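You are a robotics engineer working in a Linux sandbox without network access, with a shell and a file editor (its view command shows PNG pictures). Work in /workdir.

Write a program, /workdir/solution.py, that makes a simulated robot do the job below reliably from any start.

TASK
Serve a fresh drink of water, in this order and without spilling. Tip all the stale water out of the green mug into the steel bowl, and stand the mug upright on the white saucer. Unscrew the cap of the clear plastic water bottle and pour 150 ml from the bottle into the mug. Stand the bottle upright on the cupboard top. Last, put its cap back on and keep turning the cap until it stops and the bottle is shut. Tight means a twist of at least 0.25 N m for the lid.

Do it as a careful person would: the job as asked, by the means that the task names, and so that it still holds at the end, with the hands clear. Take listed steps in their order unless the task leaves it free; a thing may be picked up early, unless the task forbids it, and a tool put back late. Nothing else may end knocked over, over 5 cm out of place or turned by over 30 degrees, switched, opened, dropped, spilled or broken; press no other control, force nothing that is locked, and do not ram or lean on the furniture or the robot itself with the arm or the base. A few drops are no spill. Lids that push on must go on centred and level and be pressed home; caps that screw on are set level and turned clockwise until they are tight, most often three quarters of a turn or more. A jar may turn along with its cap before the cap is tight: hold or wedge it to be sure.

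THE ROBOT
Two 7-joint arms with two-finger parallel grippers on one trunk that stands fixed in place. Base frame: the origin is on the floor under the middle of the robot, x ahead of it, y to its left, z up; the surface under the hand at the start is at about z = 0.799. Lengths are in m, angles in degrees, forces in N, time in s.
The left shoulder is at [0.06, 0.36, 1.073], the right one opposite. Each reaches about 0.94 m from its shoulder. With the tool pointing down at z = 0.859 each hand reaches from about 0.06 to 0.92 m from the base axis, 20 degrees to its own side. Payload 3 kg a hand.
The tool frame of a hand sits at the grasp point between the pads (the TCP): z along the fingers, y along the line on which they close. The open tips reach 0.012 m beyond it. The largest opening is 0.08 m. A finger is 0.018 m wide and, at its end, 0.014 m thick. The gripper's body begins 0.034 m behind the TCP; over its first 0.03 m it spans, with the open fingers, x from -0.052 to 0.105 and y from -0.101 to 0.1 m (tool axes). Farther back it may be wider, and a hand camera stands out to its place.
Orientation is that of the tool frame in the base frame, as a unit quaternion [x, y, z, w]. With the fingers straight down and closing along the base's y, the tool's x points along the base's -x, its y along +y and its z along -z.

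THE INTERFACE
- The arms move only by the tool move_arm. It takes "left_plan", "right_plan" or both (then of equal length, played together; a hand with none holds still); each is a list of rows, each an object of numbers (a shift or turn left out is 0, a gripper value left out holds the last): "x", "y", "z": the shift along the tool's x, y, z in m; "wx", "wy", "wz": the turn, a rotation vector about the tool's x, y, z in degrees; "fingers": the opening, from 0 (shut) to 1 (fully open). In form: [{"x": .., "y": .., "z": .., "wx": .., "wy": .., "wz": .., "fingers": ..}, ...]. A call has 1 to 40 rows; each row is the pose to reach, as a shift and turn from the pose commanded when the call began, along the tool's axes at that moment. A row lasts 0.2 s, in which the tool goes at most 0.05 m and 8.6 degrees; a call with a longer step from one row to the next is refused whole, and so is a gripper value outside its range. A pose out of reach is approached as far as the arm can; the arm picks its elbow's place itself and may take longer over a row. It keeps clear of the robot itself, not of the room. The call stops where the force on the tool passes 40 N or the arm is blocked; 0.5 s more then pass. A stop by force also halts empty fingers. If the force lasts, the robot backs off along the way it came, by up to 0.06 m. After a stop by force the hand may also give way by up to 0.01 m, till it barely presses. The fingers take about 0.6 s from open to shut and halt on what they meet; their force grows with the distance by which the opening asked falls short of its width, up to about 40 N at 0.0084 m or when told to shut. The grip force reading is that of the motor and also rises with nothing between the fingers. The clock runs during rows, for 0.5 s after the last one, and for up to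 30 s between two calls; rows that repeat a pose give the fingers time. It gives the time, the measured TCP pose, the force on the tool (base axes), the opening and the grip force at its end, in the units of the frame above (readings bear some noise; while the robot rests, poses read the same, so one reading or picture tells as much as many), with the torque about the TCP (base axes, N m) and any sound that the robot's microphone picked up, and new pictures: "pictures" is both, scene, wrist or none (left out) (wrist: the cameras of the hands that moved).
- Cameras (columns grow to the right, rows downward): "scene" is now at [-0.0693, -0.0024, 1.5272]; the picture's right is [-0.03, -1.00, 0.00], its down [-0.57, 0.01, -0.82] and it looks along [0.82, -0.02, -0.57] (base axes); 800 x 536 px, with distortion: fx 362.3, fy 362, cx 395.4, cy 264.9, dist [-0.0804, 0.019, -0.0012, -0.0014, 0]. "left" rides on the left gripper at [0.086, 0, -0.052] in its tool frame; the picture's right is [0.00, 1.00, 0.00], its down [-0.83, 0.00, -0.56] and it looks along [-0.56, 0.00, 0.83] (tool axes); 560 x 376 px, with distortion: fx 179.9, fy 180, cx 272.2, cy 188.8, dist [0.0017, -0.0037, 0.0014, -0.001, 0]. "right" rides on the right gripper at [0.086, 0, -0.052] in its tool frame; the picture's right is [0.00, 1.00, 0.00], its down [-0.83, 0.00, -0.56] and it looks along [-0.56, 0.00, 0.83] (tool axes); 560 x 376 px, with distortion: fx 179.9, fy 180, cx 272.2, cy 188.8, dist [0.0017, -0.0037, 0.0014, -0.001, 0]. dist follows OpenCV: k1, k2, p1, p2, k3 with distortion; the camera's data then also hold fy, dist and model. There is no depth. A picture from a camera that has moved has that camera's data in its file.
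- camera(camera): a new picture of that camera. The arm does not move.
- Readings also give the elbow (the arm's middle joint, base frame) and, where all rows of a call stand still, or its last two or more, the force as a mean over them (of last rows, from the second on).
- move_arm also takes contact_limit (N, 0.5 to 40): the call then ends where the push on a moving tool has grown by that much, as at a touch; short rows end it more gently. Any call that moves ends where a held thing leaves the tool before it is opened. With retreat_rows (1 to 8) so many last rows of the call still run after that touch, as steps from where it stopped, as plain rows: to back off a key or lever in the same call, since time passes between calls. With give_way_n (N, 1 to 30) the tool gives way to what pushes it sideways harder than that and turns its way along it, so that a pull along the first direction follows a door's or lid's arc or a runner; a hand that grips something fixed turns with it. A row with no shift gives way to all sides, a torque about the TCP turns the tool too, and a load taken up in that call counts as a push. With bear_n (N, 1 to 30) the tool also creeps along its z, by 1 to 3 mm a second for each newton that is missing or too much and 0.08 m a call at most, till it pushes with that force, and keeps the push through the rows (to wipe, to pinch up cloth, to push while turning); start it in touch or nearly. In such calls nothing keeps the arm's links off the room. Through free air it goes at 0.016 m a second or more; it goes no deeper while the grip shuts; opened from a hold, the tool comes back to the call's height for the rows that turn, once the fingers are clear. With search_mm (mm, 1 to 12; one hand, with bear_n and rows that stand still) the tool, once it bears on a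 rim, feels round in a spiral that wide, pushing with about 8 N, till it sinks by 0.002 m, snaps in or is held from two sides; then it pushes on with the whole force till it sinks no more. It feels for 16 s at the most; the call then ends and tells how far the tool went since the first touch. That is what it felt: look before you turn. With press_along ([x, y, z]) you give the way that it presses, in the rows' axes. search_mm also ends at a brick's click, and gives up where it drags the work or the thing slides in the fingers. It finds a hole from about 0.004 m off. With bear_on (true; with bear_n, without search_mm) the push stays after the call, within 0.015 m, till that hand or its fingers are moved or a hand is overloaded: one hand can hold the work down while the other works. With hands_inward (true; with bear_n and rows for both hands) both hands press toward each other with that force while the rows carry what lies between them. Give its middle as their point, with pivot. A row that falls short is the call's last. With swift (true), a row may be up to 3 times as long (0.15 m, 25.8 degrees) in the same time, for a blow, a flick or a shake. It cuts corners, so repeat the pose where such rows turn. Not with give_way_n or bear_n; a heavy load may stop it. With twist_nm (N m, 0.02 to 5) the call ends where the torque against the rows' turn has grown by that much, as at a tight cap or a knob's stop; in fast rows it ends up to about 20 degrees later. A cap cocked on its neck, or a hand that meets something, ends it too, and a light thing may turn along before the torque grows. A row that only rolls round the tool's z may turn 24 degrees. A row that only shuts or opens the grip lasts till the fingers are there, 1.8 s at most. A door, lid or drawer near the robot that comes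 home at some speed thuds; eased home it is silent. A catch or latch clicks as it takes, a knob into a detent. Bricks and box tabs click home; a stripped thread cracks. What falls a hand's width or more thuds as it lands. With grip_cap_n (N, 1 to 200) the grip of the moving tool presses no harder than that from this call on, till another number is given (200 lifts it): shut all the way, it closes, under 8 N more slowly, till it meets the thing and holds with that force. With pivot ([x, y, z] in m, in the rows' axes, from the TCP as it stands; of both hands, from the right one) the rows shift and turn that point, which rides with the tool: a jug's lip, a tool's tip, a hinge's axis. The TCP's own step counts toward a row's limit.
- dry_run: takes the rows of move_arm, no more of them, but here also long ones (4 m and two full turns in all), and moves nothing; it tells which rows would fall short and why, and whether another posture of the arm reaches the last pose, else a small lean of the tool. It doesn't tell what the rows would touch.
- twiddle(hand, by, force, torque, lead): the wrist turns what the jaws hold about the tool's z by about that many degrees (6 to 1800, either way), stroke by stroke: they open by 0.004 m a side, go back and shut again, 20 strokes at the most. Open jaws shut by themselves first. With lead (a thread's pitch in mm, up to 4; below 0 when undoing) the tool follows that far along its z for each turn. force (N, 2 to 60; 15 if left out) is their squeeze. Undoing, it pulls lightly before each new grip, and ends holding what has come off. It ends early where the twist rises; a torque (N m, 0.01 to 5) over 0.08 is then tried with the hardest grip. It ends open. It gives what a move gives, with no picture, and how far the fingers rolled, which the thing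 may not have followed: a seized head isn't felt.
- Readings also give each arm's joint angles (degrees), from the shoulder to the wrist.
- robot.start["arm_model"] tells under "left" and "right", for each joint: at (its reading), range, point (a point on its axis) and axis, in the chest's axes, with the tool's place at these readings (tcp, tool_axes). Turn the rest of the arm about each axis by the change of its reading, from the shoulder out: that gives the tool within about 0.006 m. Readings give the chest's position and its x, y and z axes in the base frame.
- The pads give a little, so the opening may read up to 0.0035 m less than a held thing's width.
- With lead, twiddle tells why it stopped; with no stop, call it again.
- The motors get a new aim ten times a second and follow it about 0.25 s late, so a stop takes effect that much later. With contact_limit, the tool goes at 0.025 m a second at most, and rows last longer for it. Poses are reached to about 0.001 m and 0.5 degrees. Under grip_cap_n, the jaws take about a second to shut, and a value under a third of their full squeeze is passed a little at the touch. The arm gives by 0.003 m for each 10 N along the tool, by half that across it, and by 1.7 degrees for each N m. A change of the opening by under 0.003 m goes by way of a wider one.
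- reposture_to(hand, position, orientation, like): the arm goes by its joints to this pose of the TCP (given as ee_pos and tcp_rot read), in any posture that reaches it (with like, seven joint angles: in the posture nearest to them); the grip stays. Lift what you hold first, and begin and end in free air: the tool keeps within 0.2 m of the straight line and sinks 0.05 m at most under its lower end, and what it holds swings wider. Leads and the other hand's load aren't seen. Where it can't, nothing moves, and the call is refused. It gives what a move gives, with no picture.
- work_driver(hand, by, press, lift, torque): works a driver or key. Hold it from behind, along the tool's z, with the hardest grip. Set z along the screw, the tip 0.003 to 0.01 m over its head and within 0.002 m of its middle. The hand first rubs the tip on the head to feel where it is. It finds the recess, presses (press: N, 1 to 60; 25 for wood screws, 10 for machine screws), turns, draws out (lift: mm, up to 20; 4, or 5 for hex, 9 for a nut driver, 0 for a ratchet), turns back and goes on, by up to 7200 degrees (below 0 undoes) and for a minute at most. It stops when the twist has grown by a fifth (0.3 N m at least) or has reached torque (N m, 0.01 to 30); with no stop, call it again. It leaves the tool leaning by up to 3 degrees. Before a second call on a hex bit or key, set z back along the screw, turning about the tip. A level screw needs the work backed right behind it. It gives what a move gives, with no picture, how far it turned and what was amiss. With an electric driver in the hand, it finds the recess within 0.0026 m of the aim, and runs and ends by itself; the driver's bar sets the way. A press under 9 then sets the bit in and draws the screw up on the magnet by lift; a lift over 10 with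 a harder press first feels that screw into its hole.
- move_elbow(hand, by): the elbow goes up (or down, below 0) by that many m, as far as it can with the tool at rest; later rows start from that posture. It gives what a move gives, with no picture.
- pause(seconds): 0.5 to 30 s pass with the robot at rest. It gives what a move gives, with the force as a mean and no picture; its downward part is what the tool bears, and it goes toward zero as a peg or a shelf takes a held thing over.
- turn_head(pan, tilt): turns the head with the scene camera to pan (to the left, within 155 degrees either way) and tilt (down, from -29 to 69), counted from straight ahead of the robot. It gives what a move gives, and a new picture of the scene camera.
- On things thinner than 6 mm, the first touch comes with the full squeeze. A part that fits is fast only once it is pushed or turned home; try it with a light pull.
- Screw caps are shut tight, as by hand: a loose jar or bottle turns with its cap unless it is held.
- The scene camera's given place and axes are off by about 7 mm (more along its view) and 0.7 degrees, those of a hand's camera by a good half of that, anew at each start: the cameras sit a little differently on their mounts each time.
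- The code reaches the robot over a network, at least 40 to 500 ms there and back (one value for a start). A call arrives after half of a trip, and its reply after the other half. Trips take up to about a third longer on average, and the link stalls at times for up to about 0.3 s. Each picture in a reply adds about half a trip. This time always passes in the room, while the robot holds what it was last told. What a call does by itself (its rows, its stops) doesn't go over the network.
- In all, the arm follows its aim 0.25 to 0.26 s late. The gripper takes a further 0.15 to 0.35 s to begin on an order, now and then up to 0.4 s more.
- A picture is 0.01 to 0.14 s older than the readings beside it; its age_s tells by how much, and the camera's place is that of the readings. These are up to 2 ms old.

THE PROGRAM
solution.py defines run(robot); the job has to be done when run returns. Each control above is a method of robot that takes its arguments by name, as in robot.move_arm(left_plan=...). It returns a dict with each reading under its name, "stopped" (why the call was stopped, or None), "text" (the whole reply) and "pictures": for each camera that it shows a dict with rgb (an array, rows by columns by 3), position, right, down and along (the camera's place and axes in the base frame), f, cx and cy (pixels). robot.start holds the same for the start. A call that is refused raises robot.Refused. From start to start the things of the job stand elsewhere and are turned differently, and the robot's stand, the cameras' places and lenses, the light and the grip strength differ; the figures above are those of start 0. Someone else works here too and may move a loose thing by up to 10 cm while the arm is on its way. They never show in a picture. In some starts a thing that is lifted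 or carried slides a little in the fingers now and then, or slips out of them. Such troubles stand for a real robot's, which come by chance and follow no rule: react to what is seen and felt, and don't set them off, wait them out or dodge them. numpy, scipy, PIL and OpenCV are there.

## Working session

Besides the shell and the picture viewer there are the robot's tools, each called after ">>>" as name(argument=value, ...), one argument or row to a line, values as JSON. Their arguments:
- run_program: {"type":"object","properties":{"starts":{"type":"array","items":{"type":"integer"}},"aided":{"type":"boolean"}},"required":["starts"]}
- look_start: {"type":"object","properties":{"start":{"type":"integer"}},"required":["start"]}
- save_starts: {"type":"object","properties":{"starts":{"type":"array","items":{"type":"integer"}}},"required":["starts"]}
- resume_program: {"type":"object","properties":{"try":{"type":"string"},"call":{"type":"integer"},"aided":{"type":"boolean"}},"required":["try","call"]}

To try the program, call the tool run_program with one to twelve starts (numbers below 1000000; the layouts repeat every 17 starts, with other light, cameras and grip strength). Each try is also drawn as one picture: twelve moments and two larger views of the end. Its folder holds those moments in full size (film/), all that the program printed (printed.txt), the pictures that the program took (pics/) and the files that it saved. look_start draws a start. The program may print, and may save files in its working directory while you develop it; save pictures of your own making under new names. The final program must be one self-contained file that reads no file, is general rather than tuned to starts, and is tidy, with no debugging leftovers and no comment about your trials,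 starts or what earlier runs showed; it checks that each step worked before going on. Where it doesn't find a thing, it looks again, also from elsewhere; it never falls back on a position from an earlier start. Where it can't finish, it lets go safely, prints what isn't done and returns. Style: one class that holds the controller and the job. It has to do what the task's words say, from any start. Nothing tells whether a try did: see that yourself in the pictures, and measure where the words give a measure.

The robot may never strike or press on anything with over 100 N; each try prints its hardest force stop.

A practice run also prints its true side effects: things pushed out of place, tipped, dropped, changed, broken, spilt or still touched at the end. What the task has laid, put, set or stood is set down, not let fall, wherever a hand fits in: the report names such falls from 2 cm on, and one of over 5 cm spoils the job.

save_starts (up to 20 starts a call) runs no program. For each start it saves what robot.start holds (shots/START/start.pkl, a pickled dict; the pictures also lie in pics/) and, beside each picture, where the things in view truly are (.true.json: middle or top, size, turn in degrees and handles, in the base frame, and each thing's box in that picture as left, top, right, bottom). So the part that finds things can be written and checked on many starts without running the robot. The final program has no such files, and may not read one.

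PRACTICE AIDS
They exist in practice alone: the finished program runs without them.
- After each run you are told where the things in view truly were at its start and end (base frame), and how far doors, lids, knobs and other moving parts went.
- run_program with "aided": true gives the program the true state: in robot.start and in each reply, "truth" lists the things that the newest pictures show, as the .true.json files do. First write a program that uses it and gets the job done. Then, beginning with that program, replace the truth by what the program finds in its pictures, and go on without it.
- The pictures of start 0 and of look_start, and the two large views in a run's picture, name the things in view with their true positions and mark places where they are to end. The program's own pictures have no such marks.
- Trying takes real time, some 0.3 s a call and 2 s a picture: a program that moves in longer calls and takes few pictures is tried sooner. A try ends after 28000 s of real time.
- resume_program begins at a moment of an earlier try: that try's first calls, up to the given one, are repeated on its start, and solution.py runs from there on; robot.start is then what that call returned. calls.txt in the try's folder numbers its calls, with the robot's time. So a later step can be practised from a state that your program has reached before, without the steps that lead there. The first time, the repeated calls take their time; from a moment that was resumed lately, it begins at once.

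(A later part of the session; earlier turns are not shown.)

>>> run_program(
  starts=[17],
  aided=true,
)

```text
start 17: the program ran to its end; ended at 455 s after 124 calls; force stops 0; side effects: none; picture: runs/006_start17/film.png
truly, at the start (base frame, m): mug middle [0.637, 0.049, 0.847], turned -147.0 degrees; steel bowl middle [0.895, 0.079, 0.835], turned 164.0 degrees; saucer middle [0.691, -0.108, 0.81], turned -90.0 degrees; water bottle middle [0.645, 0.173, 0.906], turned 3.0 degrees; cupboard top top [0.791, -0.1, 0.8], turned -90.0 degrees; lid middle [0.645, 0.173, 1.01], turned 3.0 degrees; kettle lid middle [0.832, 0.344, 1.015], turned to -0.0 degrees (shut 0.0, open 82.0); box lid middle [0.711, -0.27, 0.897], turned -90.0 degrees; kettle switch middle [0.735, 0.292, 0.838], turned to 0.0 degrees (shut 0.0, open 14.0); kettle middle [0.831, 0.316, 0.914], turned -90.0 degrees; gift box middle [0.711, -0.27, 0.848], turned -90.0 degrees
truly, at the end (base frame, m): mug middle [0.703, -0.121, 0.854], turned -49.0 degrees; steel bowl middle [0.895, 0.079, 0.835], turned 164.0 degrees; saucer middle [0.691, -0.108, 0.81], turned -90.0 degrees; water bottle middle [0.645, 0.075, 0.906], turned -6.0 degrees; cupboard top top [0.791, -0.1, 0.8], turned -90.0 degrees; lid middle [0.645, 0.075, 1.01], turned 103.0 degrees; kettle lid middle [0.832, 0.344, 1.015], turned to -0.0 degrees (shut 0.0, open 82.0); kettle switch middle [0.735, 0.292, 0.838], turned to 0.0 degrees (shut 0.0, open 14.0); kettle middle [0.831, 0.316, 0.914], turned -90.0 degrees
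truly, parts that move: kettle lid turns from 0 (shut) to 82 (open) degrees: -0 at the start, -0 to -0 on the way, -0 at the end; kettle switch turns from 0 (shut) to 14 (open) degrees: 0 at the start, 0 to 0 on the way, 0 at the end; dial turns from 0 (shut) to 355 (open) degrees: 0 at the start, 0 to 0 on the way, 0 at the end; left cupboard door turns from 0 (shut) to 108 (open) degrees: 0 at the start, 0 to 0 on the way, 0 at the end
tilt 80 poured 62.18144750254846
tilt 82.50910149992718 poured 93.78185524974516
tilt 84.11533420707732 poured 136.59531090723755
tilt 84.75365273530412 poured 141.6921508664628
tilt 85.14926459880589 poured 146.78899082568807
after 150.8664627930683
seat 0.007399999999999851
search 0.007600000000000051
turn 0.006599999999999939 None
turn 0.005600000000000049 None
turn 0.0045999999999999375 stopped in row 9 (right hand): the torque grew by the amount asked; the commanded pose is now the measured one
head pan, tilt: [21.2, 31.0]
fingers rolled: 2.0
strokes: 2
stopped: the twist at the wrist rose to the torque asked for 0.006000000000000005
```

```bash
cd /workdir/runs/006_start17; cut -c1-330 log.txt
```

```text
  1 w   2 t   1.5 move_arm  watch/rise/travel                             l p[0.6053, 0.2865, 1.1999] q[5, -2, 3, 102, 0, 80, 8] F[0.1, 0.2, 0.2] w0.0800
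            mug ([0.637, 0.049, 0.847], -147.0, 0, {})
            steel bowl ([0.895, 0.079, 0.835], 164.0, 0, {})
            saucer ([0.691, -0.108, 0.81], -90.0, 0, {})
            water bottle ([0.645, 0.173, 0.906], 3.0, 0, {})
            lid ([0.645, 0.173, 1.01], 3.0, 0, {})
  2 w   6 t   4.5 reposture survey/watch/reposture                        l p[0.6802, 0.33, 1.2001] q[0, 11, 3, 85, -1, 84, -77] F[0.3, 0.6, 0.9] w0.0800
  3 w   8 t   6.1 move_arm  watch/rise/travel                             r p[0.5513, -0.1148, 1.1992] q[19, -2, 7, 102, 0, 80, 26] F[-0.4, 0.2, -0.4] w0.0797
  4 w  14 t   9.3 reposture survey/watch/reposture                        r p[0.6797, -0.2102, 1.2002] q[10, 15, 5, 80, -1, 85, -66] F[0.7, 0.8, 1.2] w0.0797
  5 w  16 t   9.3 camera    <module>/survey/look                         
  6 w  17 t   9.3 camera    <module>/survey/look                         
  7 w  19 t   9.3 camera    <module>/survey/look                         
  8 w  30 t  16.4 reposture take_mug/take/reposture                       r p[0.599, 0.0553, 1.1997] q[18, 28, 29, 64, -13, 91, -31] F[0.5, 0.5, -0.8] w0.0797
  9 w  32 t  16.4 camera    take/aim/look                                
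 10 w  38 t  20.7 move_arm  take_mug/take/travel                          r p[0.6167, 0.0702, 0.9313] q[18, 38, 25, 88, -18, 58, -27] F[-0.7, -0.2, -0.7] w0.0360
 11 w  39 t  20.7 camera    take/aim/look                                
 12 w  41 t  22.1 move_arm  serve_mug/take_mug/take                       r p[0.6183, 0.0689, 0.9126] q[18, 40, 24, 88, -18, 56, -28] F[-0.8, -1.2, 1.2] w0.0360
 13 w  46 t  24.7 move_arm  serve_mug/take_mug/take                       r p[0.6175, 0.067, 0.869] q[19, 43, 23, 89, -20, 52, -26] F[0.1, 0.8, 0.8] w0.0360
 14 w  47 t  24.7 camera    confirm_between_fingers/aim/look             
 15 w  49 t  26.5 move_arm  take_mug/take/grip                            r p[0.618, 0.0673, 0.8699] q[19, 43, 23, 90, -20, 51, -26] F[1.6, 1.3, 1.5] w0.0057
            mug ([0.638, 0.049, 0.848], -147.0, 1, {})
 16 w  52 t  28.1 move_arm  serve_mug/take_mug/lift                       r p[0.6184, 0.068, 0.8939] q[18, 41, 24, 89, -19, 54, -27] F[-0.1, 0.1, -4.0] w0.0057
            mug ([0.638, 0.049, 0.871], -147.0, 2, {})
 17 w  56 t  29.9 pause     take_mug/lift/weigh                           1 L[-0.2, -0.11, -0.1] R[0.27, -0.03, -3.54]
            mug ([0.638, 0.049, 0.872], -147.0, 2, {})
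 18 w  70 t  36.5 move_arm  <module>/serve_mug/take_mug                   r p[0.6585, 0.0181, 0.8965] q[-1, 49, 44, 86, -37, 60, -150] F[0.2, -0.3, -4.2] w0.0057
            mug ([0.662, 0.045, 0.874], -21.0, 2, {})
 19 w  79 t  39.5 move_arm  serve_mug/take_mug/set_down                   r p[0.658, 0.0173, 0.8709] q[0, 51, 43, 86, -38, 58, -149] F[0.3, -0.6, -3.1] w0.0057 STOP stopped in row 11 (right hand): the force on the tool changed by as much as was asked; the commanded pose now 
            mug ([0.661, 0.044, 0.849], -21.0, 1, {})
 20 w  81 t  40.9 move_arm  take_mug/let_go/grip                          r p[0.6582, 0.0175, 0.8712] q[0, 51, 43, 86, -38, 58, -149] F[-0.3, -0.1, 0.7] w0.0357
            mug ([0.662, 0.043, 0.847], -21.0, 0, {})
 21 w  84 t  42.6 move_arm  serve_mug/take_mug/let_go                     r p[0.6577, 0.0176, 0.9306] q[-2, 46, 46, 86, -35, 63, -151] F[0.7, -0.5, -1.0] w0.0357
 22 w  87 t  42.6 camera    serve_mug/take_mug/look                      
 23 w 100 t  50.2 move_arm  take/rise/travel                              r p[0.6353, 0.0034, 1.2006] q[0, 33, 51, 64, -25, 93, -157] F[-0.2, -0.5, 0.2] w0.0357
 24 w 106 t  53.8 reposture take_mug/take/reposture                       r p[0.5779, 0.0419, 1.1996] q[-8, -2, 51, 121, -120, 43, -48] F[0.2, -0.1, -0.2] w0.0357
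 25 w 107 t  53.8 camera    take/aim/look                                
 26 w 114 t  58.9 move_arm  take_mug/take/travel                          r p[0.5779, 0.0416, 0.8734] q[7, 44, 41, 125, -151, 84, -33] F[-0.2, 0.6, 1.0] w0.0798
 27 w 116 t  58.9 camera    take/aim/look                                
 28 w 118 t  60.3 move_arm  serve_mug/take_mug/take                       r p[0.5978, 0.0444, 0.8719] q[7, 45, 39, 121, -152, 82, -33] F[0.5, 0.0, 0.4] w0.0798
 29 w 122 t  62.7 move_arm  serve_mug/take_mug/take                       r p[0.6372, 0.0491, 0.8697] q[7, 48, 38, 114, -154, 78, -35] F[0.1, 0.6, 0.0] w0.0798
 30 w 123 t  62.7 camera    confirm_between_fingers/aim/look             
 31 w 126 t  64.8 move_arm  take_mug/take/grip                            r p[0.6372, 0.049, 0.87] q[7, 48, 38, 114, -154, 78, -35] F[0.4, 0.5, 0.1] w0.0770
 32 w 131 t  66.4 move_arm  serve_mug/take_mug/lift                       r p[0.6373, 0.0489, 0.8949] q[6, 45, 39, 116, -152, 76, -35] F[0.6, -0.1, -3.1] w0.0770
            mug ([0.661, 0.044, 0.872], -21.0, 0, {})
 33 w 134 t  68.2 pause     take_mug/lift/weigh                           1 L[-0.27, 0.07, -0.07] R[-0.1, 0.21, -3.92]
            mug ([0.662, 0.044, 0.872], -21.0, 0, {})
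 34 w 138 t  69.6 reposture take_mug/watch/reposture                      l p[0.6913, 0.1614, 1.1998] q[15, 20, 4, 72, -1, 88, -62] F[0.1, -0.4, -0.3] w0.0800
            mug ([0.662, 0.043, 0.873], -21.0, 0, {})
 35 w 140 t  69.6 camera    serve_mug/empty_mug/look                     
            mug ([0.662, 0.044, 0.873], -21.0, 0, {})
 36 w 142 t  69.6 camera    serve_mug/empty_mug/look                     
 37 w 154 t  75.0 move_arm  empty_mug/carry_to/carry                      r p[0.8815, 0.0248, 0.964] q[10, 66, 32, 58, -150, 42, -53] F[-0.3, -0.8, -4.8] w0.0770
            mug ([0.906, 0.017, 0.941], -25.0, 0, {})
 38 w 156 t  75.0 camera    empty_mug/carry_to/look                      
            mug ([0.906, 0.018, 0.943], -25.0, 0, {})
 39 w 167 t  78.6 move_arm  <module>/serve_mug/empty_mug                  r p[0.8812, 0.0212, 0.9872] q[17, 61, 18, 59, -140, 42, -108] F[-0.2, 0.3, -3.6] w0.0770
            mug ([0.906, -0.001, 0.983], -12.0, 60, {})
 40 w 215 t  85.4 move_arm  <module>/serve_mug/empty_mug                  r p[0.8796, 0.06, 0.9905] q[26, 66, 9, 48, -132, 41, -170] F[-0.3, 0.4, -3.7] w0.0766
            mug ([0.905, 0.05, 1.006], 18.0, 120, {})
 41 w 226 t  90.2 pause     serve_mug/empty_mug/weigh                     4 L[0.01, 0.01, 0.18] R[-0.05, -0.06, -2.95]
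 42 w 240 t  95.8 move_arm  <module>/serve_mug/empty_mug                  r p[0.8817, 0.0225, 0.9662] q[11, 65, 30, 58, -149, 42, -52] F[-0.1, -0.6, -2.7] w0.0766
            mug ([0.907, 0.016, 0.949], -23.0, 2, {})
 43 w 251 t  99.7 move_arm  stand_mug_on_saucer/carry_to/carry            r p[0.6848, -0.1063, 0.9104] q[5, 40, 33, 116, -129, 85, -35] F[0.0, 0.2, -2.0] w0.0769
            mug ([0.704, -0.123, 0.891], -49.0, 0, {})
 44 w 252 t  99.7 camera    stand_mug_on_saucer/carry_to/look            
            mug ([0.703, -0.123, 0.891], -49.0, 0, {})
 45 w 255 t 101.3 move_arm  <module>/serve_mug/stand_mug_on_saucer        r p[0.6844, -0.1046, 0.9005] q[5, 41, 32, 116, -129, 86, -34] F[-0.4, 0.2, -3.1] w0.0769
            mug ([0.703, -0.121, 0.881], -49.0, 0, {})
 46 w 264 t 104.4 move_arm  serve_mug/stand_mug_on_saucer/set_down        r p[0.6845, -0.1037, 0.8733] q[7, 45, 31, 114, -130, 87, -33] F[0.2, 0.3, -0.1] w0.0769 STOP stopped in row 11 (right hand): the force on the tool changed by as much as was asked; the commanded pose now 
            mug ([0.703, -0.121, 0.854], -49.0, 0, {})
 47 w 266 t 105.9 move_arm  stand_mug_on_saucer/let_go/grip               r p[0.6845, -0.1037, 0.8733] q[7, 45, 31, 114, -130, 87, -33] F[0.5, -0.8, 0.6] w0.0799
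 48 w 269 t 107.7 move_arm  serve_mug/stand_mug_on_saucer/let_go          r p[0.6308, -0.0809, 0.8771] q[10, 42, 33, 120, -125, 92, -31] F[0.8, -0.3, 0.0] w0.0799
 49 w 271 t 107.7 camera    serve_mug/stand_mug_on_saucer/look           
 50 w 273 t 107.7 camera    serve_mug/stand_mug_on_saucer/look           
 51 w 280 t 113.0 move_arm  stand_mug_on_saucer/rise/travel               r p[0.6286, -0.0797, 1.1996] q[0, 1, 40, 121, -103, 66, -57] F[-0.4, 0.1, -0.5] w0.0799
 52 w 285 t 116.2 reposture serve_water/watch/reposture                   r p[0.6801, -0.2101, 1.2001] q[-18, 18, 39, 80, -11, 86, -60] F[-0.1, 0.0, -0.1] w0.0799
 53 w 294 t 121.5 reposture take_bottle/take/reposture                    l p[0.5986, 0.2123, 1.2] q[-4, -19, 12, 141, 132, 46, 42] F[0.4, 0.0, -0.1] w0.0800
 54 w 295 t 121.5 camera    take/aim/look                                
 55 w 303 t 126.3 move_arm  take_bottle/take/travel                       l p[0.5978, 0.2125, 0.8697] q[-6, 27, 8, 141, 141, 79, 4] F[0.5, 0.6, -0.5] w0.0800
 56 w 305 t 126.3 camera    take/aim/look                                
 57 w 306 t 127.8 move_arm  serve_water/take_bottle/take                  l p[0.6134, 0.1995, 0.8699] q[-5, 29, 10, 138, 142, 76, 5] F[-0.4, 1.1, -0.3] w0.0800
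 58 w 311 t 130.3 move_arm  serve_water/take_bottle/take                  l p[0.6441, 0.1722, 0.8703] q[-3, 32, 11, 132, 145, 73, 5] F[-0.1, -0.4, 1.0] w0.0800
 59 w 312 t 130.3 camera    confirm_between_fingers/aim/look             
 60 w 318 t 133.4 move_arm  take_bottle/take/grip                         l p[0.6439, 0.1725, 0.8704] q[-3, 32, 11, 132, 145, 73, 5] F[-0.4, 0.0, -0.1] w0.0583
            water bottle ([0.644, 0.172, 0.907], 4.0, 0, {})
            lid ([0.645, 0.172, 1.01], 4.0, 0, {})
 61 w 323 t 135.0 move_arm  serve_water/take_bottle/lift                  l p[0.6445, 0.173, 0.8969] q[-3, 27, 12, 133, 145, 71, 7] F[1.1, 0.0, -4.8] w0.0583
            water bottle ([0.645, 0.173, 0.933], 4.0, 0, {})
            lid ([0.645, 0.173, 1.037], 4.0, 0, {})
 62 w 327 t 136.8 pause     take_bottle/lift/weigh                        1 L[0.02, -0.05, -4.29] R[-0.13, 0.0, -0.07]
 63 w 332 t 138.8 move_arm  take_bottle/stand_bottle/travel               l p[0.6434, 0.0763, 0.8936] q[2, 32, 15, 126, 142, 67, 7] F[0.0, -0.3, -4.1] w0.0583
            water bottle ([0.644, 0.076, 0.93], -6.0, 0, {})
            lid ([0.644, 0.076, 1.033], -6.0, 0, {})
 64 w 338 t 141.6 move_arm  take_bottle/stand_bottle/set_down             l p[0.6444, 0.0765, 0.8699] q[2, 36, 15, 124, 142, 68, 6] F[1.2, -0.1, -3.4] w0.0583 STOP stopped in row 10 (left hand): the force on the tool changed by as much as was asked; the commanded pose now l
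            water bottle ([0.645, 0.076, 0.907], -6.0, 0, {})
            lid ([0.645, 0.076, 1.01], -6.0, 0, {})
 65 w 342 t 143.8 move_arm  take_bottle/stand_bottle/grip                 l p[0.6442, 0.0765, 0.869] q[2, 36, 15, 124, 142, 68, 6] F[-0.1, 0.5, -0.1] w0.0801
            water bottle ([0.645, 0.076, 0.906], -6.0, 0, {})
 66 w 344 t 144.8 move_arm  serve_water/take_bottle/stand_bottle          l p[0.6443, 0.0765, 0.8703] q[2, 36, 15, 124, 142, 68, 6] F[0.5, -0.1, -0.1] w0.0801
 67 w 347 t 146.7 move_arm  take_bottle/stand_bottle/grip                 l p[0.6443, 0.0767, 0.8699] q[2, 36, 15, 124, 142, 68, 6] F[-0.1, -0.4, -0.1] w0.0581
 68 w 353 t 149.2 reposture serve_water/unscrew/reposture                 r p[0.6058, 0.0465, 1.1997] q[9, 30, 41, 65, -19, 92, 1] F[0.2, 0.2, -0.4] w0.0799
            water bottle ([0.645, 0.076, 0.907], -6.0, 0, {})
 69 w 359 t 151.8 move_arm  serve_water/unscrew/travel                    r p[0.6439, 0.0742, 1.0517] q[12, 40, 37, 70, -23, 77, 2] F[0.4, -0.1, 0.0] w0.0600
 70 w 361 t 151.8 camera    serve_water/unscrew/look                     
            water bottle ([0.645, 0.076, 0.906], -6.0, 0, {})
 71 w 364 t 153.2 move_arm  <module>/serve_water/unscrew                  r p[0.6447, 0.0763, 1.0409] q[12, 41, 36, 71, -24, 76, 3] F[-0.5, 1.2, 0.7] w0.0600
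 72 w 368 t 155.0 move_arm  <module>/serve_water/unscrew                  r p[0.6454, 0.0762, 1.0151] q[12, 42, 36, 73, -24, 73, 3] F[-0.3, 0.0, 0.0] w0.0600
 73 w 372 t 156.9 move_arm  serve_water/unscrew/grip                      r p[0.6453, 0.0762, 1.0156] q[12, 42, 36, 73, -24, 73, 3] F[-0.7, 1.1, 0.6] w0.0304
            water bottle ([0.645, 0.076, 0.907], -6.0, 0, {})
 74 w 436 t 180.3 twiddle   <module>/serve_water/unscrew                  r p[0.6442, 0.0753, 1.0243] q[2, 49, 56, 72, -39, 78, -190] F[-0.9, 0.1, 0.2] w0.0306 STOP it has come off its thread and is still held | fingers rolled: -380.0 | strokes: 3
            water bottle ([0.645, 0.076, 0.907], -5.0, 0, {})
            lid ([0.644, 0.075, 1.019], 14.0, 0, {})
 75 w 442 t 182.3 move_arm  <module>/serve_water/unscrew                  r p[0.644, 0.0754, 1.0545] q[2, 48, 56, 69, -38, 82, -191] F[-0.7, -0.6, 0.4] w0.0306
            lid ([0.644, 0.075, 1.049], 14.0, 0, {})
 76 w 444 t 182.3 camera    serve_water/unscrew/look_at_neck             
            lid ([0.644, 0.075, 1.048], 14.0, 0, {})
 77 w 466 t 190.3 move_arm  fill_mug/hover/travel                         r p[0.6918, -0.1058, 1.1995] q[-4, 30, 39, 64, -18, 92, -94] F[0.4, 1.2, -0.9] w0.0303
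            lid ([0.692, -0.106, 1.19], -106.0, 0, {})
 78 w 468 t 190.3 camera    serve_water/fill_mug/look                    
 79 w 473 t 192.4 move_arm  serve_water/fill_mug/lift                     l p[0.6441, 0.0766, 0.8947] q[2, 32, 15, 126, 142, 67, 8] F[-0.2, -0.2, -3.1] w0.0579
            water bottle ([0.644, 0.076, 0.931], -5.0, 0, {})
 80 w 477 t 194.2 pause     fill_mug/lift/weigh                           1 L[0.08, -0.08, -3.85] R[-0.05, -0.06, -0.16]
            water bottle ([0.644, 0.077, 0.931], -5.0, 0, {})
 81 w 488 t 198.3 move_arm  fill_mug/carry_to/carry                       l p[0.5342, -0.1582, 0.9175] q[16, 37, 25, 115, 140, 57, 7] F[0.3, -0.6, -3.9] w0.0579
            water bottle ([0.534, -0.159, 0.954], -27.0, 0, {})
 82 w 490 t 198.3 camera    fill_mug/carry_to/look                       
 83 w 507 t 204.7 move_arm  <module>/serve_water/fill_mug                 l p[0.549, -0.1522, 0.9147] q[6, 42, 35, 112, 134, 52, 69] F[0.1, 0.1, -4.2] w0.0581
            water bottle ([0.581, -0.142, 0.93], -49.0, 65, {})
 84 w 509 t 204.7 camera    serve_water/fill_mug/look_at_neck            
            water bottle ([0.581, -0.143, 0.931], -49.0, 65, {})
 85 w 572 t 235.9 pause     serve_water/fill_mug/weigh                    30 L[-0.01, 0.03, -4.16] R[0.04, 0.01, -0.02]
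 86 w 602 t 240.0 move_arm  <module>/serve_water/fill_mug                 l p[0.5426, -0.1557, 0.9216] q[4, 42, 39, 113, 135, 50, 83] F[-0.3, -0.5, -4.1] w0.0581
            water bottle ([0.577, -0.145, 0.928], -62.0, 80, {})
 87 w 662 t 245.8 pause     serve_water/fill_mug/weigh                    5 L[0.11, -0.01, -3.87] R[-0.02, -0.08, -0.13]
 88 w 721 t 252.6 pause     serve_water/fill_mug/weigh                    6 L[-0.01, 0.12, -3.55] R[-0.11, 0.05, -0.02]
 89 w 732 t 253.9 move_arm  <module>/serve_water/fill_mug                 l p[0.5414, -0.155, 0.9261] q[3, 41, 40, 113, 135, 50, 85] F[0.0, -0.4, -3.5] w0.0581
            water bottle ([0.576, -0.144, 0.931], -65.0, 83, {})
 90 w 796 t 259.7 pause     serve_water/fill_mug/weigh                    5 L[0.07, -0.05, -3.35] R[0.01, -0.02, -0.06]
 91 w 859 t 266.5 pause     serve_water/fill_mug/weigh                    6 L[-0.06, 0.01, -3.24] R[-0.04, -0.06, -0.1]
 92 w 871 t 267.7 move_arm  <module>/serve_water/fill_mug                 l p[0.5422, -0.1554, 0.9277] q[3, 42, 40, 113, 135, 50, 87] F[-1.0, 0.4, -3.3] w0.0577
            water bottle ([0.577, -0.145, 0.931], -66.0, 84, {})
 93 w 926 t 273.5 pause     serve_water/fill_mug/weigh                    5 L[-0.01, -0.16, -3.0] R[0.07, 0.02, 0.16]
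            water bottle ([0.577, -0.145, 0.932], -66.0, 84, {})
 94 w1008 t 294.3 pause     serve_water/fill_mug/weigh                    20 L[-0.03, 0.01, -2.82] R[0.03, 0.01, -0.06]
 95 w1015 t 295.2 move_arm  <module>/serve_water/fill_mug                 l p[0.5428, -0.1553, 0.9292] q[2, 41, 40, 113, 135, 50, 87] F[0.3, -0.5, -3.0] w0.0577
            water bottle ([0.577, -0.144, 0.933], -66.0, 85, {})
 96 w1064 t 301.0 pause     serve_water/fill_mug/weigh                    5 L[0.02, -0.05, -2.94] R[-0.04, 0.0, -0.03]
 97 w1119 t 321.8 pause     serve_water/fill_mug/weigh                    20 L[0.07, -0.03, -2.77] R[-0.05, 0.02, -0.06]
 98 w1124 t 322.8 move_arm  <module>/serve_water/fill_mug                 l p[0.5414, -0.1549, 0.93] q[2, 41, 40, 114, 135, 49, 88] F[-0.4, -0.6, -2.9] w0.0577
            water bottle ([0.576, -0.144, 0.933], -67.0, 85, {})
 99 w1167 t 328.6 pause     serve_water/fill_mug/weigh                    5 L[0.02, -0.12, -2.72] R[-0.06, 0.01, -0.03]
100 w1223 t 349.4 pause     serve_water/fill_mug/weigh                    20 L[-0.02, -0.02, -2.72] R[0.04, 0.06, -0.01]
101 w1263 t 356.8 move_arm  <module>/serve_water/fill_mug                 l p[0.5344, -0.1589, 0.9166] q[16, 37, 26, 115, 140, 57, 7] F[0.1, 1.1, -3.6] w0.0577
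            water bottle ([0.534, -0.159, 0.953], -27.0, 0, {})
102 w1321 t 377.5 pause     serve_water/fill_mug/weigh                    20 L[0.0, -0.03, -2.68] R[-0.03, -0.03, -0.08]
            water bottle ([0.535, -0.159, 0.953], -27.0, 0, {})
103 w1336 t 381.3 move_arm  serve_water/stand_bottle/travel               l p[0.6441, 0.0772, 0.8953] q[2, 32, 16, 126, 141, 66, 8] F[0.7, -0.1, -2.4] w0.0577
            water bottle ([0.644, 0.077, 0.932], -5.0, 0, {})
104 w1346 t 384.4 move_arm  serve_water/stand_bottle/set_down             l p[0.6446, 0.0772, 0.8702] q[2, 36, 15, 124, 141, 68, 6] F[-0.3, 0.3, -2.3] w0.0577 STOP stopped in row 11 (left hand): the force on the tool changed by as much as was asked; the commanded pose now l
            water bottle ([0.645, 0.077, 0.907], -5.0, 0, {})
105 w1349 t 385.8 move_arm  serve_water/stand_bottle/grip                 l p[0.6437, 0.0766, 0.8701] q[2, 36, 15, 124, 141, 68, 6] F[0.5, -0.2, 0.2] w0.0798
            water bottle ([0.645, 0.077, 0.906], -5.0, 0, {})
106 w1351 t 386.8 move_arm  <module>/serve_water/stand_bottle             l p[0.6447, 0.0769, 0.8697] q[2, 36, 15, 124, 141, 68, 6] F[0.7, 0.3, -0.5] w0.0798
107 w1356 t 388.7 move_arm  serve_water/stand_bottle/grip                 l p[0.6447, 0.077, 0.8697] q[2, 36, 15, 124, 141, 68, 6] F[-0.4, -0.3, 1.1] w0.0577
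108 w1378 t 396.1 move_arm  serve_water/screw_on/travel                   r p[0.6444, 0.0761, 1.0533] q[4, 46, 53, 69, -36, 81, -192] F[0.6, -0.5, -0.2] w0.0303
            water bottle ([0.645, 0.077, 0.907], -5.0, 0, {})
            lid ([0.644, 0.076, 1.043], 15.0, 0, {})
109 w1380 t 396.1 camera    serve_water/screw_on/look_at_neck            
            lid ([0.644, 0.076, 1.044], 15.0, 0, {})
110 w1383 t 397.7 move_arm  <module>/serve_water/screw_on                 r p[0.6434, 0.0772, 1.0358] q[4, 47, 52, 71, -36, 78, -192] F[-0.3, -0.3, 0.4] w0.0303
            water bottle ([0.645, 0.077, 0.906], -5.0, 0, {})
            lid ([0.643, 0.077, 1.026], 15.0, 0, {})
111 w1391 t 400.3 move_arm  <module>/serve_water/screw_on                 r p[0.645, 0.0772, 1.023] q[4, 48, 52, 71, -36, 78, -192] F[0.2, -0.8, 0.2] w0.0303 STOP stopped in row 9 (right hand): the force on the tool changed by as much as was asked; the commanded pose now l
            water bottle ([0.645, 0.077, 0.907], -5.0, 0, {})
            lid ([0.645, 0.077, 1.013], 15.0, 0, {})
112 w1449 t 417.7 move_arm  <module>/serve_water/screw_on                 r p[0.6449, 0.0715, 1.0232] q[2, 46, 52, 74, -35, 76, -192] F[-0.4, 5.9, 7.9] w0.0303 | the right tool went since the first touch: [-0.0002, -0.0058, 0.0004]
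            water bottle ([0.645, 0.074, 0.907], -5.0, 1, {})
            lid ([0.645, 0.072, 1.013], 16.0, 1, {})
113 w1460 t 420.3 move_arm  <module>/serve_water/screw_on                 r p[0.6446, 0.0712, 1.0222] q[10, 40, 37, 75, -24, 72, -107] F[0.4, 5.8, 5.7] w0.0303
            lid ([0.645, 0.071, 1.012], -75.0, 1, {})
114 w1471 t 423.0 move_arm  <module>/serve_water/screw_on                 r p[0.6446, 0.0706, 1.0212] q[20, 37, 22, 75, -13, 70, -22] F[-1.2, 5.7, 5.1] w0.0303
            water bottle ([0.645, 0.074, 0.907], -5.0, 2, {})
            lid ([0.644, 0.071, 1.012], -165.0, 2, {})
115 w1482 t 425.8 move_arm  <module>/serve_water/screw_on                 r p[0.6448, 0.0716, 1.0202] q[30, 35, 8, 76, -4, 69, 62] F[0.1, 1.7, -0.7] w0.0303 STOP stopped in row 9 (right hand): the torque grew by the amount asked; the commanded pose is now the measured one
            water bottle ([0.645, 0.074, 0.907], -6.0, 1, {})
            lid ([0.645, 0.072, 1.01], 107.0, 1, {})
116 w1488 t 427.7 move_arm  <module>/serve_water/screw_on                 r p[0.6453, 0.0714, 1.0217] q[30, 35, 8, 76, -4, 69, 61] F[0.5, -0.4, -2.8] w0.0303 STOP stopped in row 5 (right hand): the force on the tool changed by as much as was asked; the commanded pose now l
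            water bottle ([0.645, 0.074, 0.908], -5.0, 1, {})
            lid ([0.645, 0.072, 1.012], 107.0, 1, {})
117 w1491 t 428.7 move_arm  <module>/serve_water/screw_on                 r p[0.645, 0.072, 1.0211] q[31, 35, 8, 76, -4, 69, 62] F[-0.3, -0.4, 0.4] w0.0303
            lid ([0.645, 0.072, 1.011], 107.0, 1, {})
118 w1522 t 441.5 twiddle   <module>/serve_water/screw_on                 r p[0.6453, 0.0716, 1.0216] q[31, 35, 7, 76, -3, 69, 68] F[0.3, 0.2, 0.7] w0.0475 STOP the twist at the wrist rose to the torque asked for | fingers rolled: 2.0 | strokes: 2
            water bottle ([0.645, 0.073, 0.908], -6.0, 1, {})
            lid ([0.645, 0.071, 1.012], 103.0, 1, {})
119 w1525 t 442.9 move_arm  serve_water/let_go/grip                       r p[0.6454, 0.0716, 1.0215] q[31, 35, 7, 76, -3, 69, 68] F[-0.9, 0.1, 0.7] w0.0800
120 w1530 t 444.7 move_arm  <module>/serve_water/let_go                   r p[0.645, 0.0704, 1.0815] q[32, 34, 7, 69, -3, 77, 68] F[0.3, 1.3, -0.4] w0.0800
121 w1536 t 447.1 move_arm  serve_water/rise/travel                       r p[0.6054, 0.046, 1.1995] q[32, 25, 7, 65, -3, 90, 68] F[0.8, 0.4, 1.1] w0.0800
122 w1539 t 448.4 move_arm  serve_water/let_go/grip                       l p[0.6453, 0.0742, 0.8722] q[2, 36, 15, 124, 140, 68, 6] F[1.4, 0.6, -1.2] w0.0796
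            water bottle ([0.645, 0.075, 0.906], -6.0, 0, {})
            lid ([0.645, 0.075, 1.01], 103.0, 0, {})
123 w1542 t 450.2 move_arm  <module>/serve_water/let_go                   l p[0.6071, 0.1213, 0.8719] q[-2, 31, 14, 133, 137, 73, 5] F[-0.1, -0.1, 0.4] w0.0796
124 w1548 t 454.7 move_arm  serve_water/rise/travel                       l p[0.6086, 0.1211, 1.2005] q[-1, -12, 17, 133, 129, 48, 44] F[-0.8, 0.6, -1.2] w0.0796
```

View /workdir/runs/006_start17/film.png

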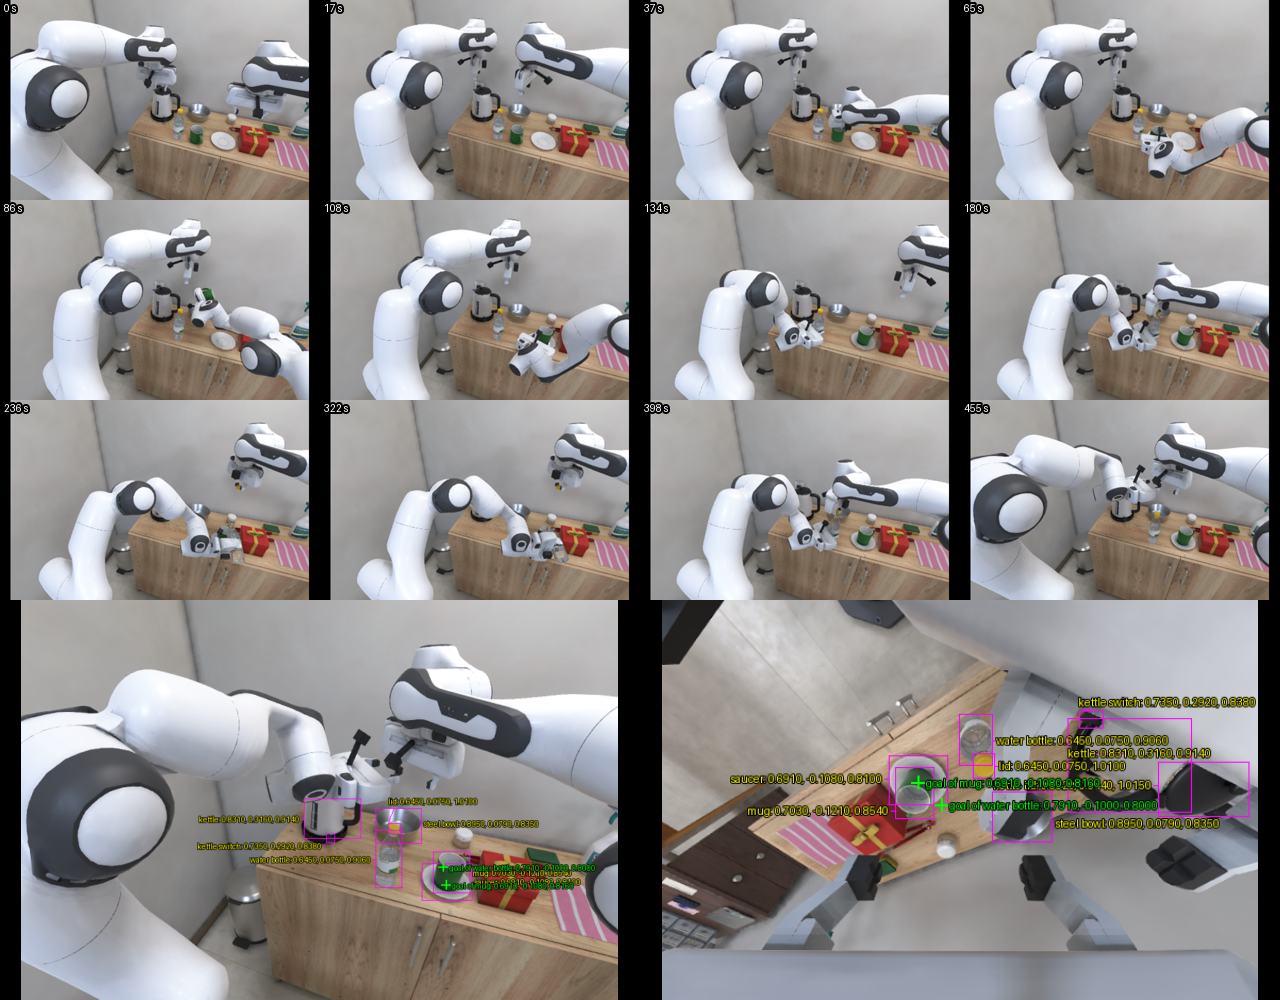

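```bash
cd /workdir; ls; ls dev; wc -l dev/*.py
```

```text
dev
pics
runs
shots
solution.py
start0
aid.py
all.sh
base.py
build.py
dbg.py
e1.py
e2.py
e3.py
e4.py
fake.py
job.py
k1.py
k2.py
lay.py
mont.py
sight0.py
v
vis.py
   42 dev/aid.py
  134 dev/base.py
    7 dev/build.py
   11 dev/dbg.py
   38 dev/e1.py
   71 dev/e2.py
   41 dev/e3.py
   23 dev/e4.py
   85 dev/fake.py
  918 dev/job.py
   21 dev/k1.py
   20 dev/k2.py
   16 dev/lay.py
   15 dev/mont.py
   38 dev/sight0.py
   18 dev/vis.py
 1498 total
```

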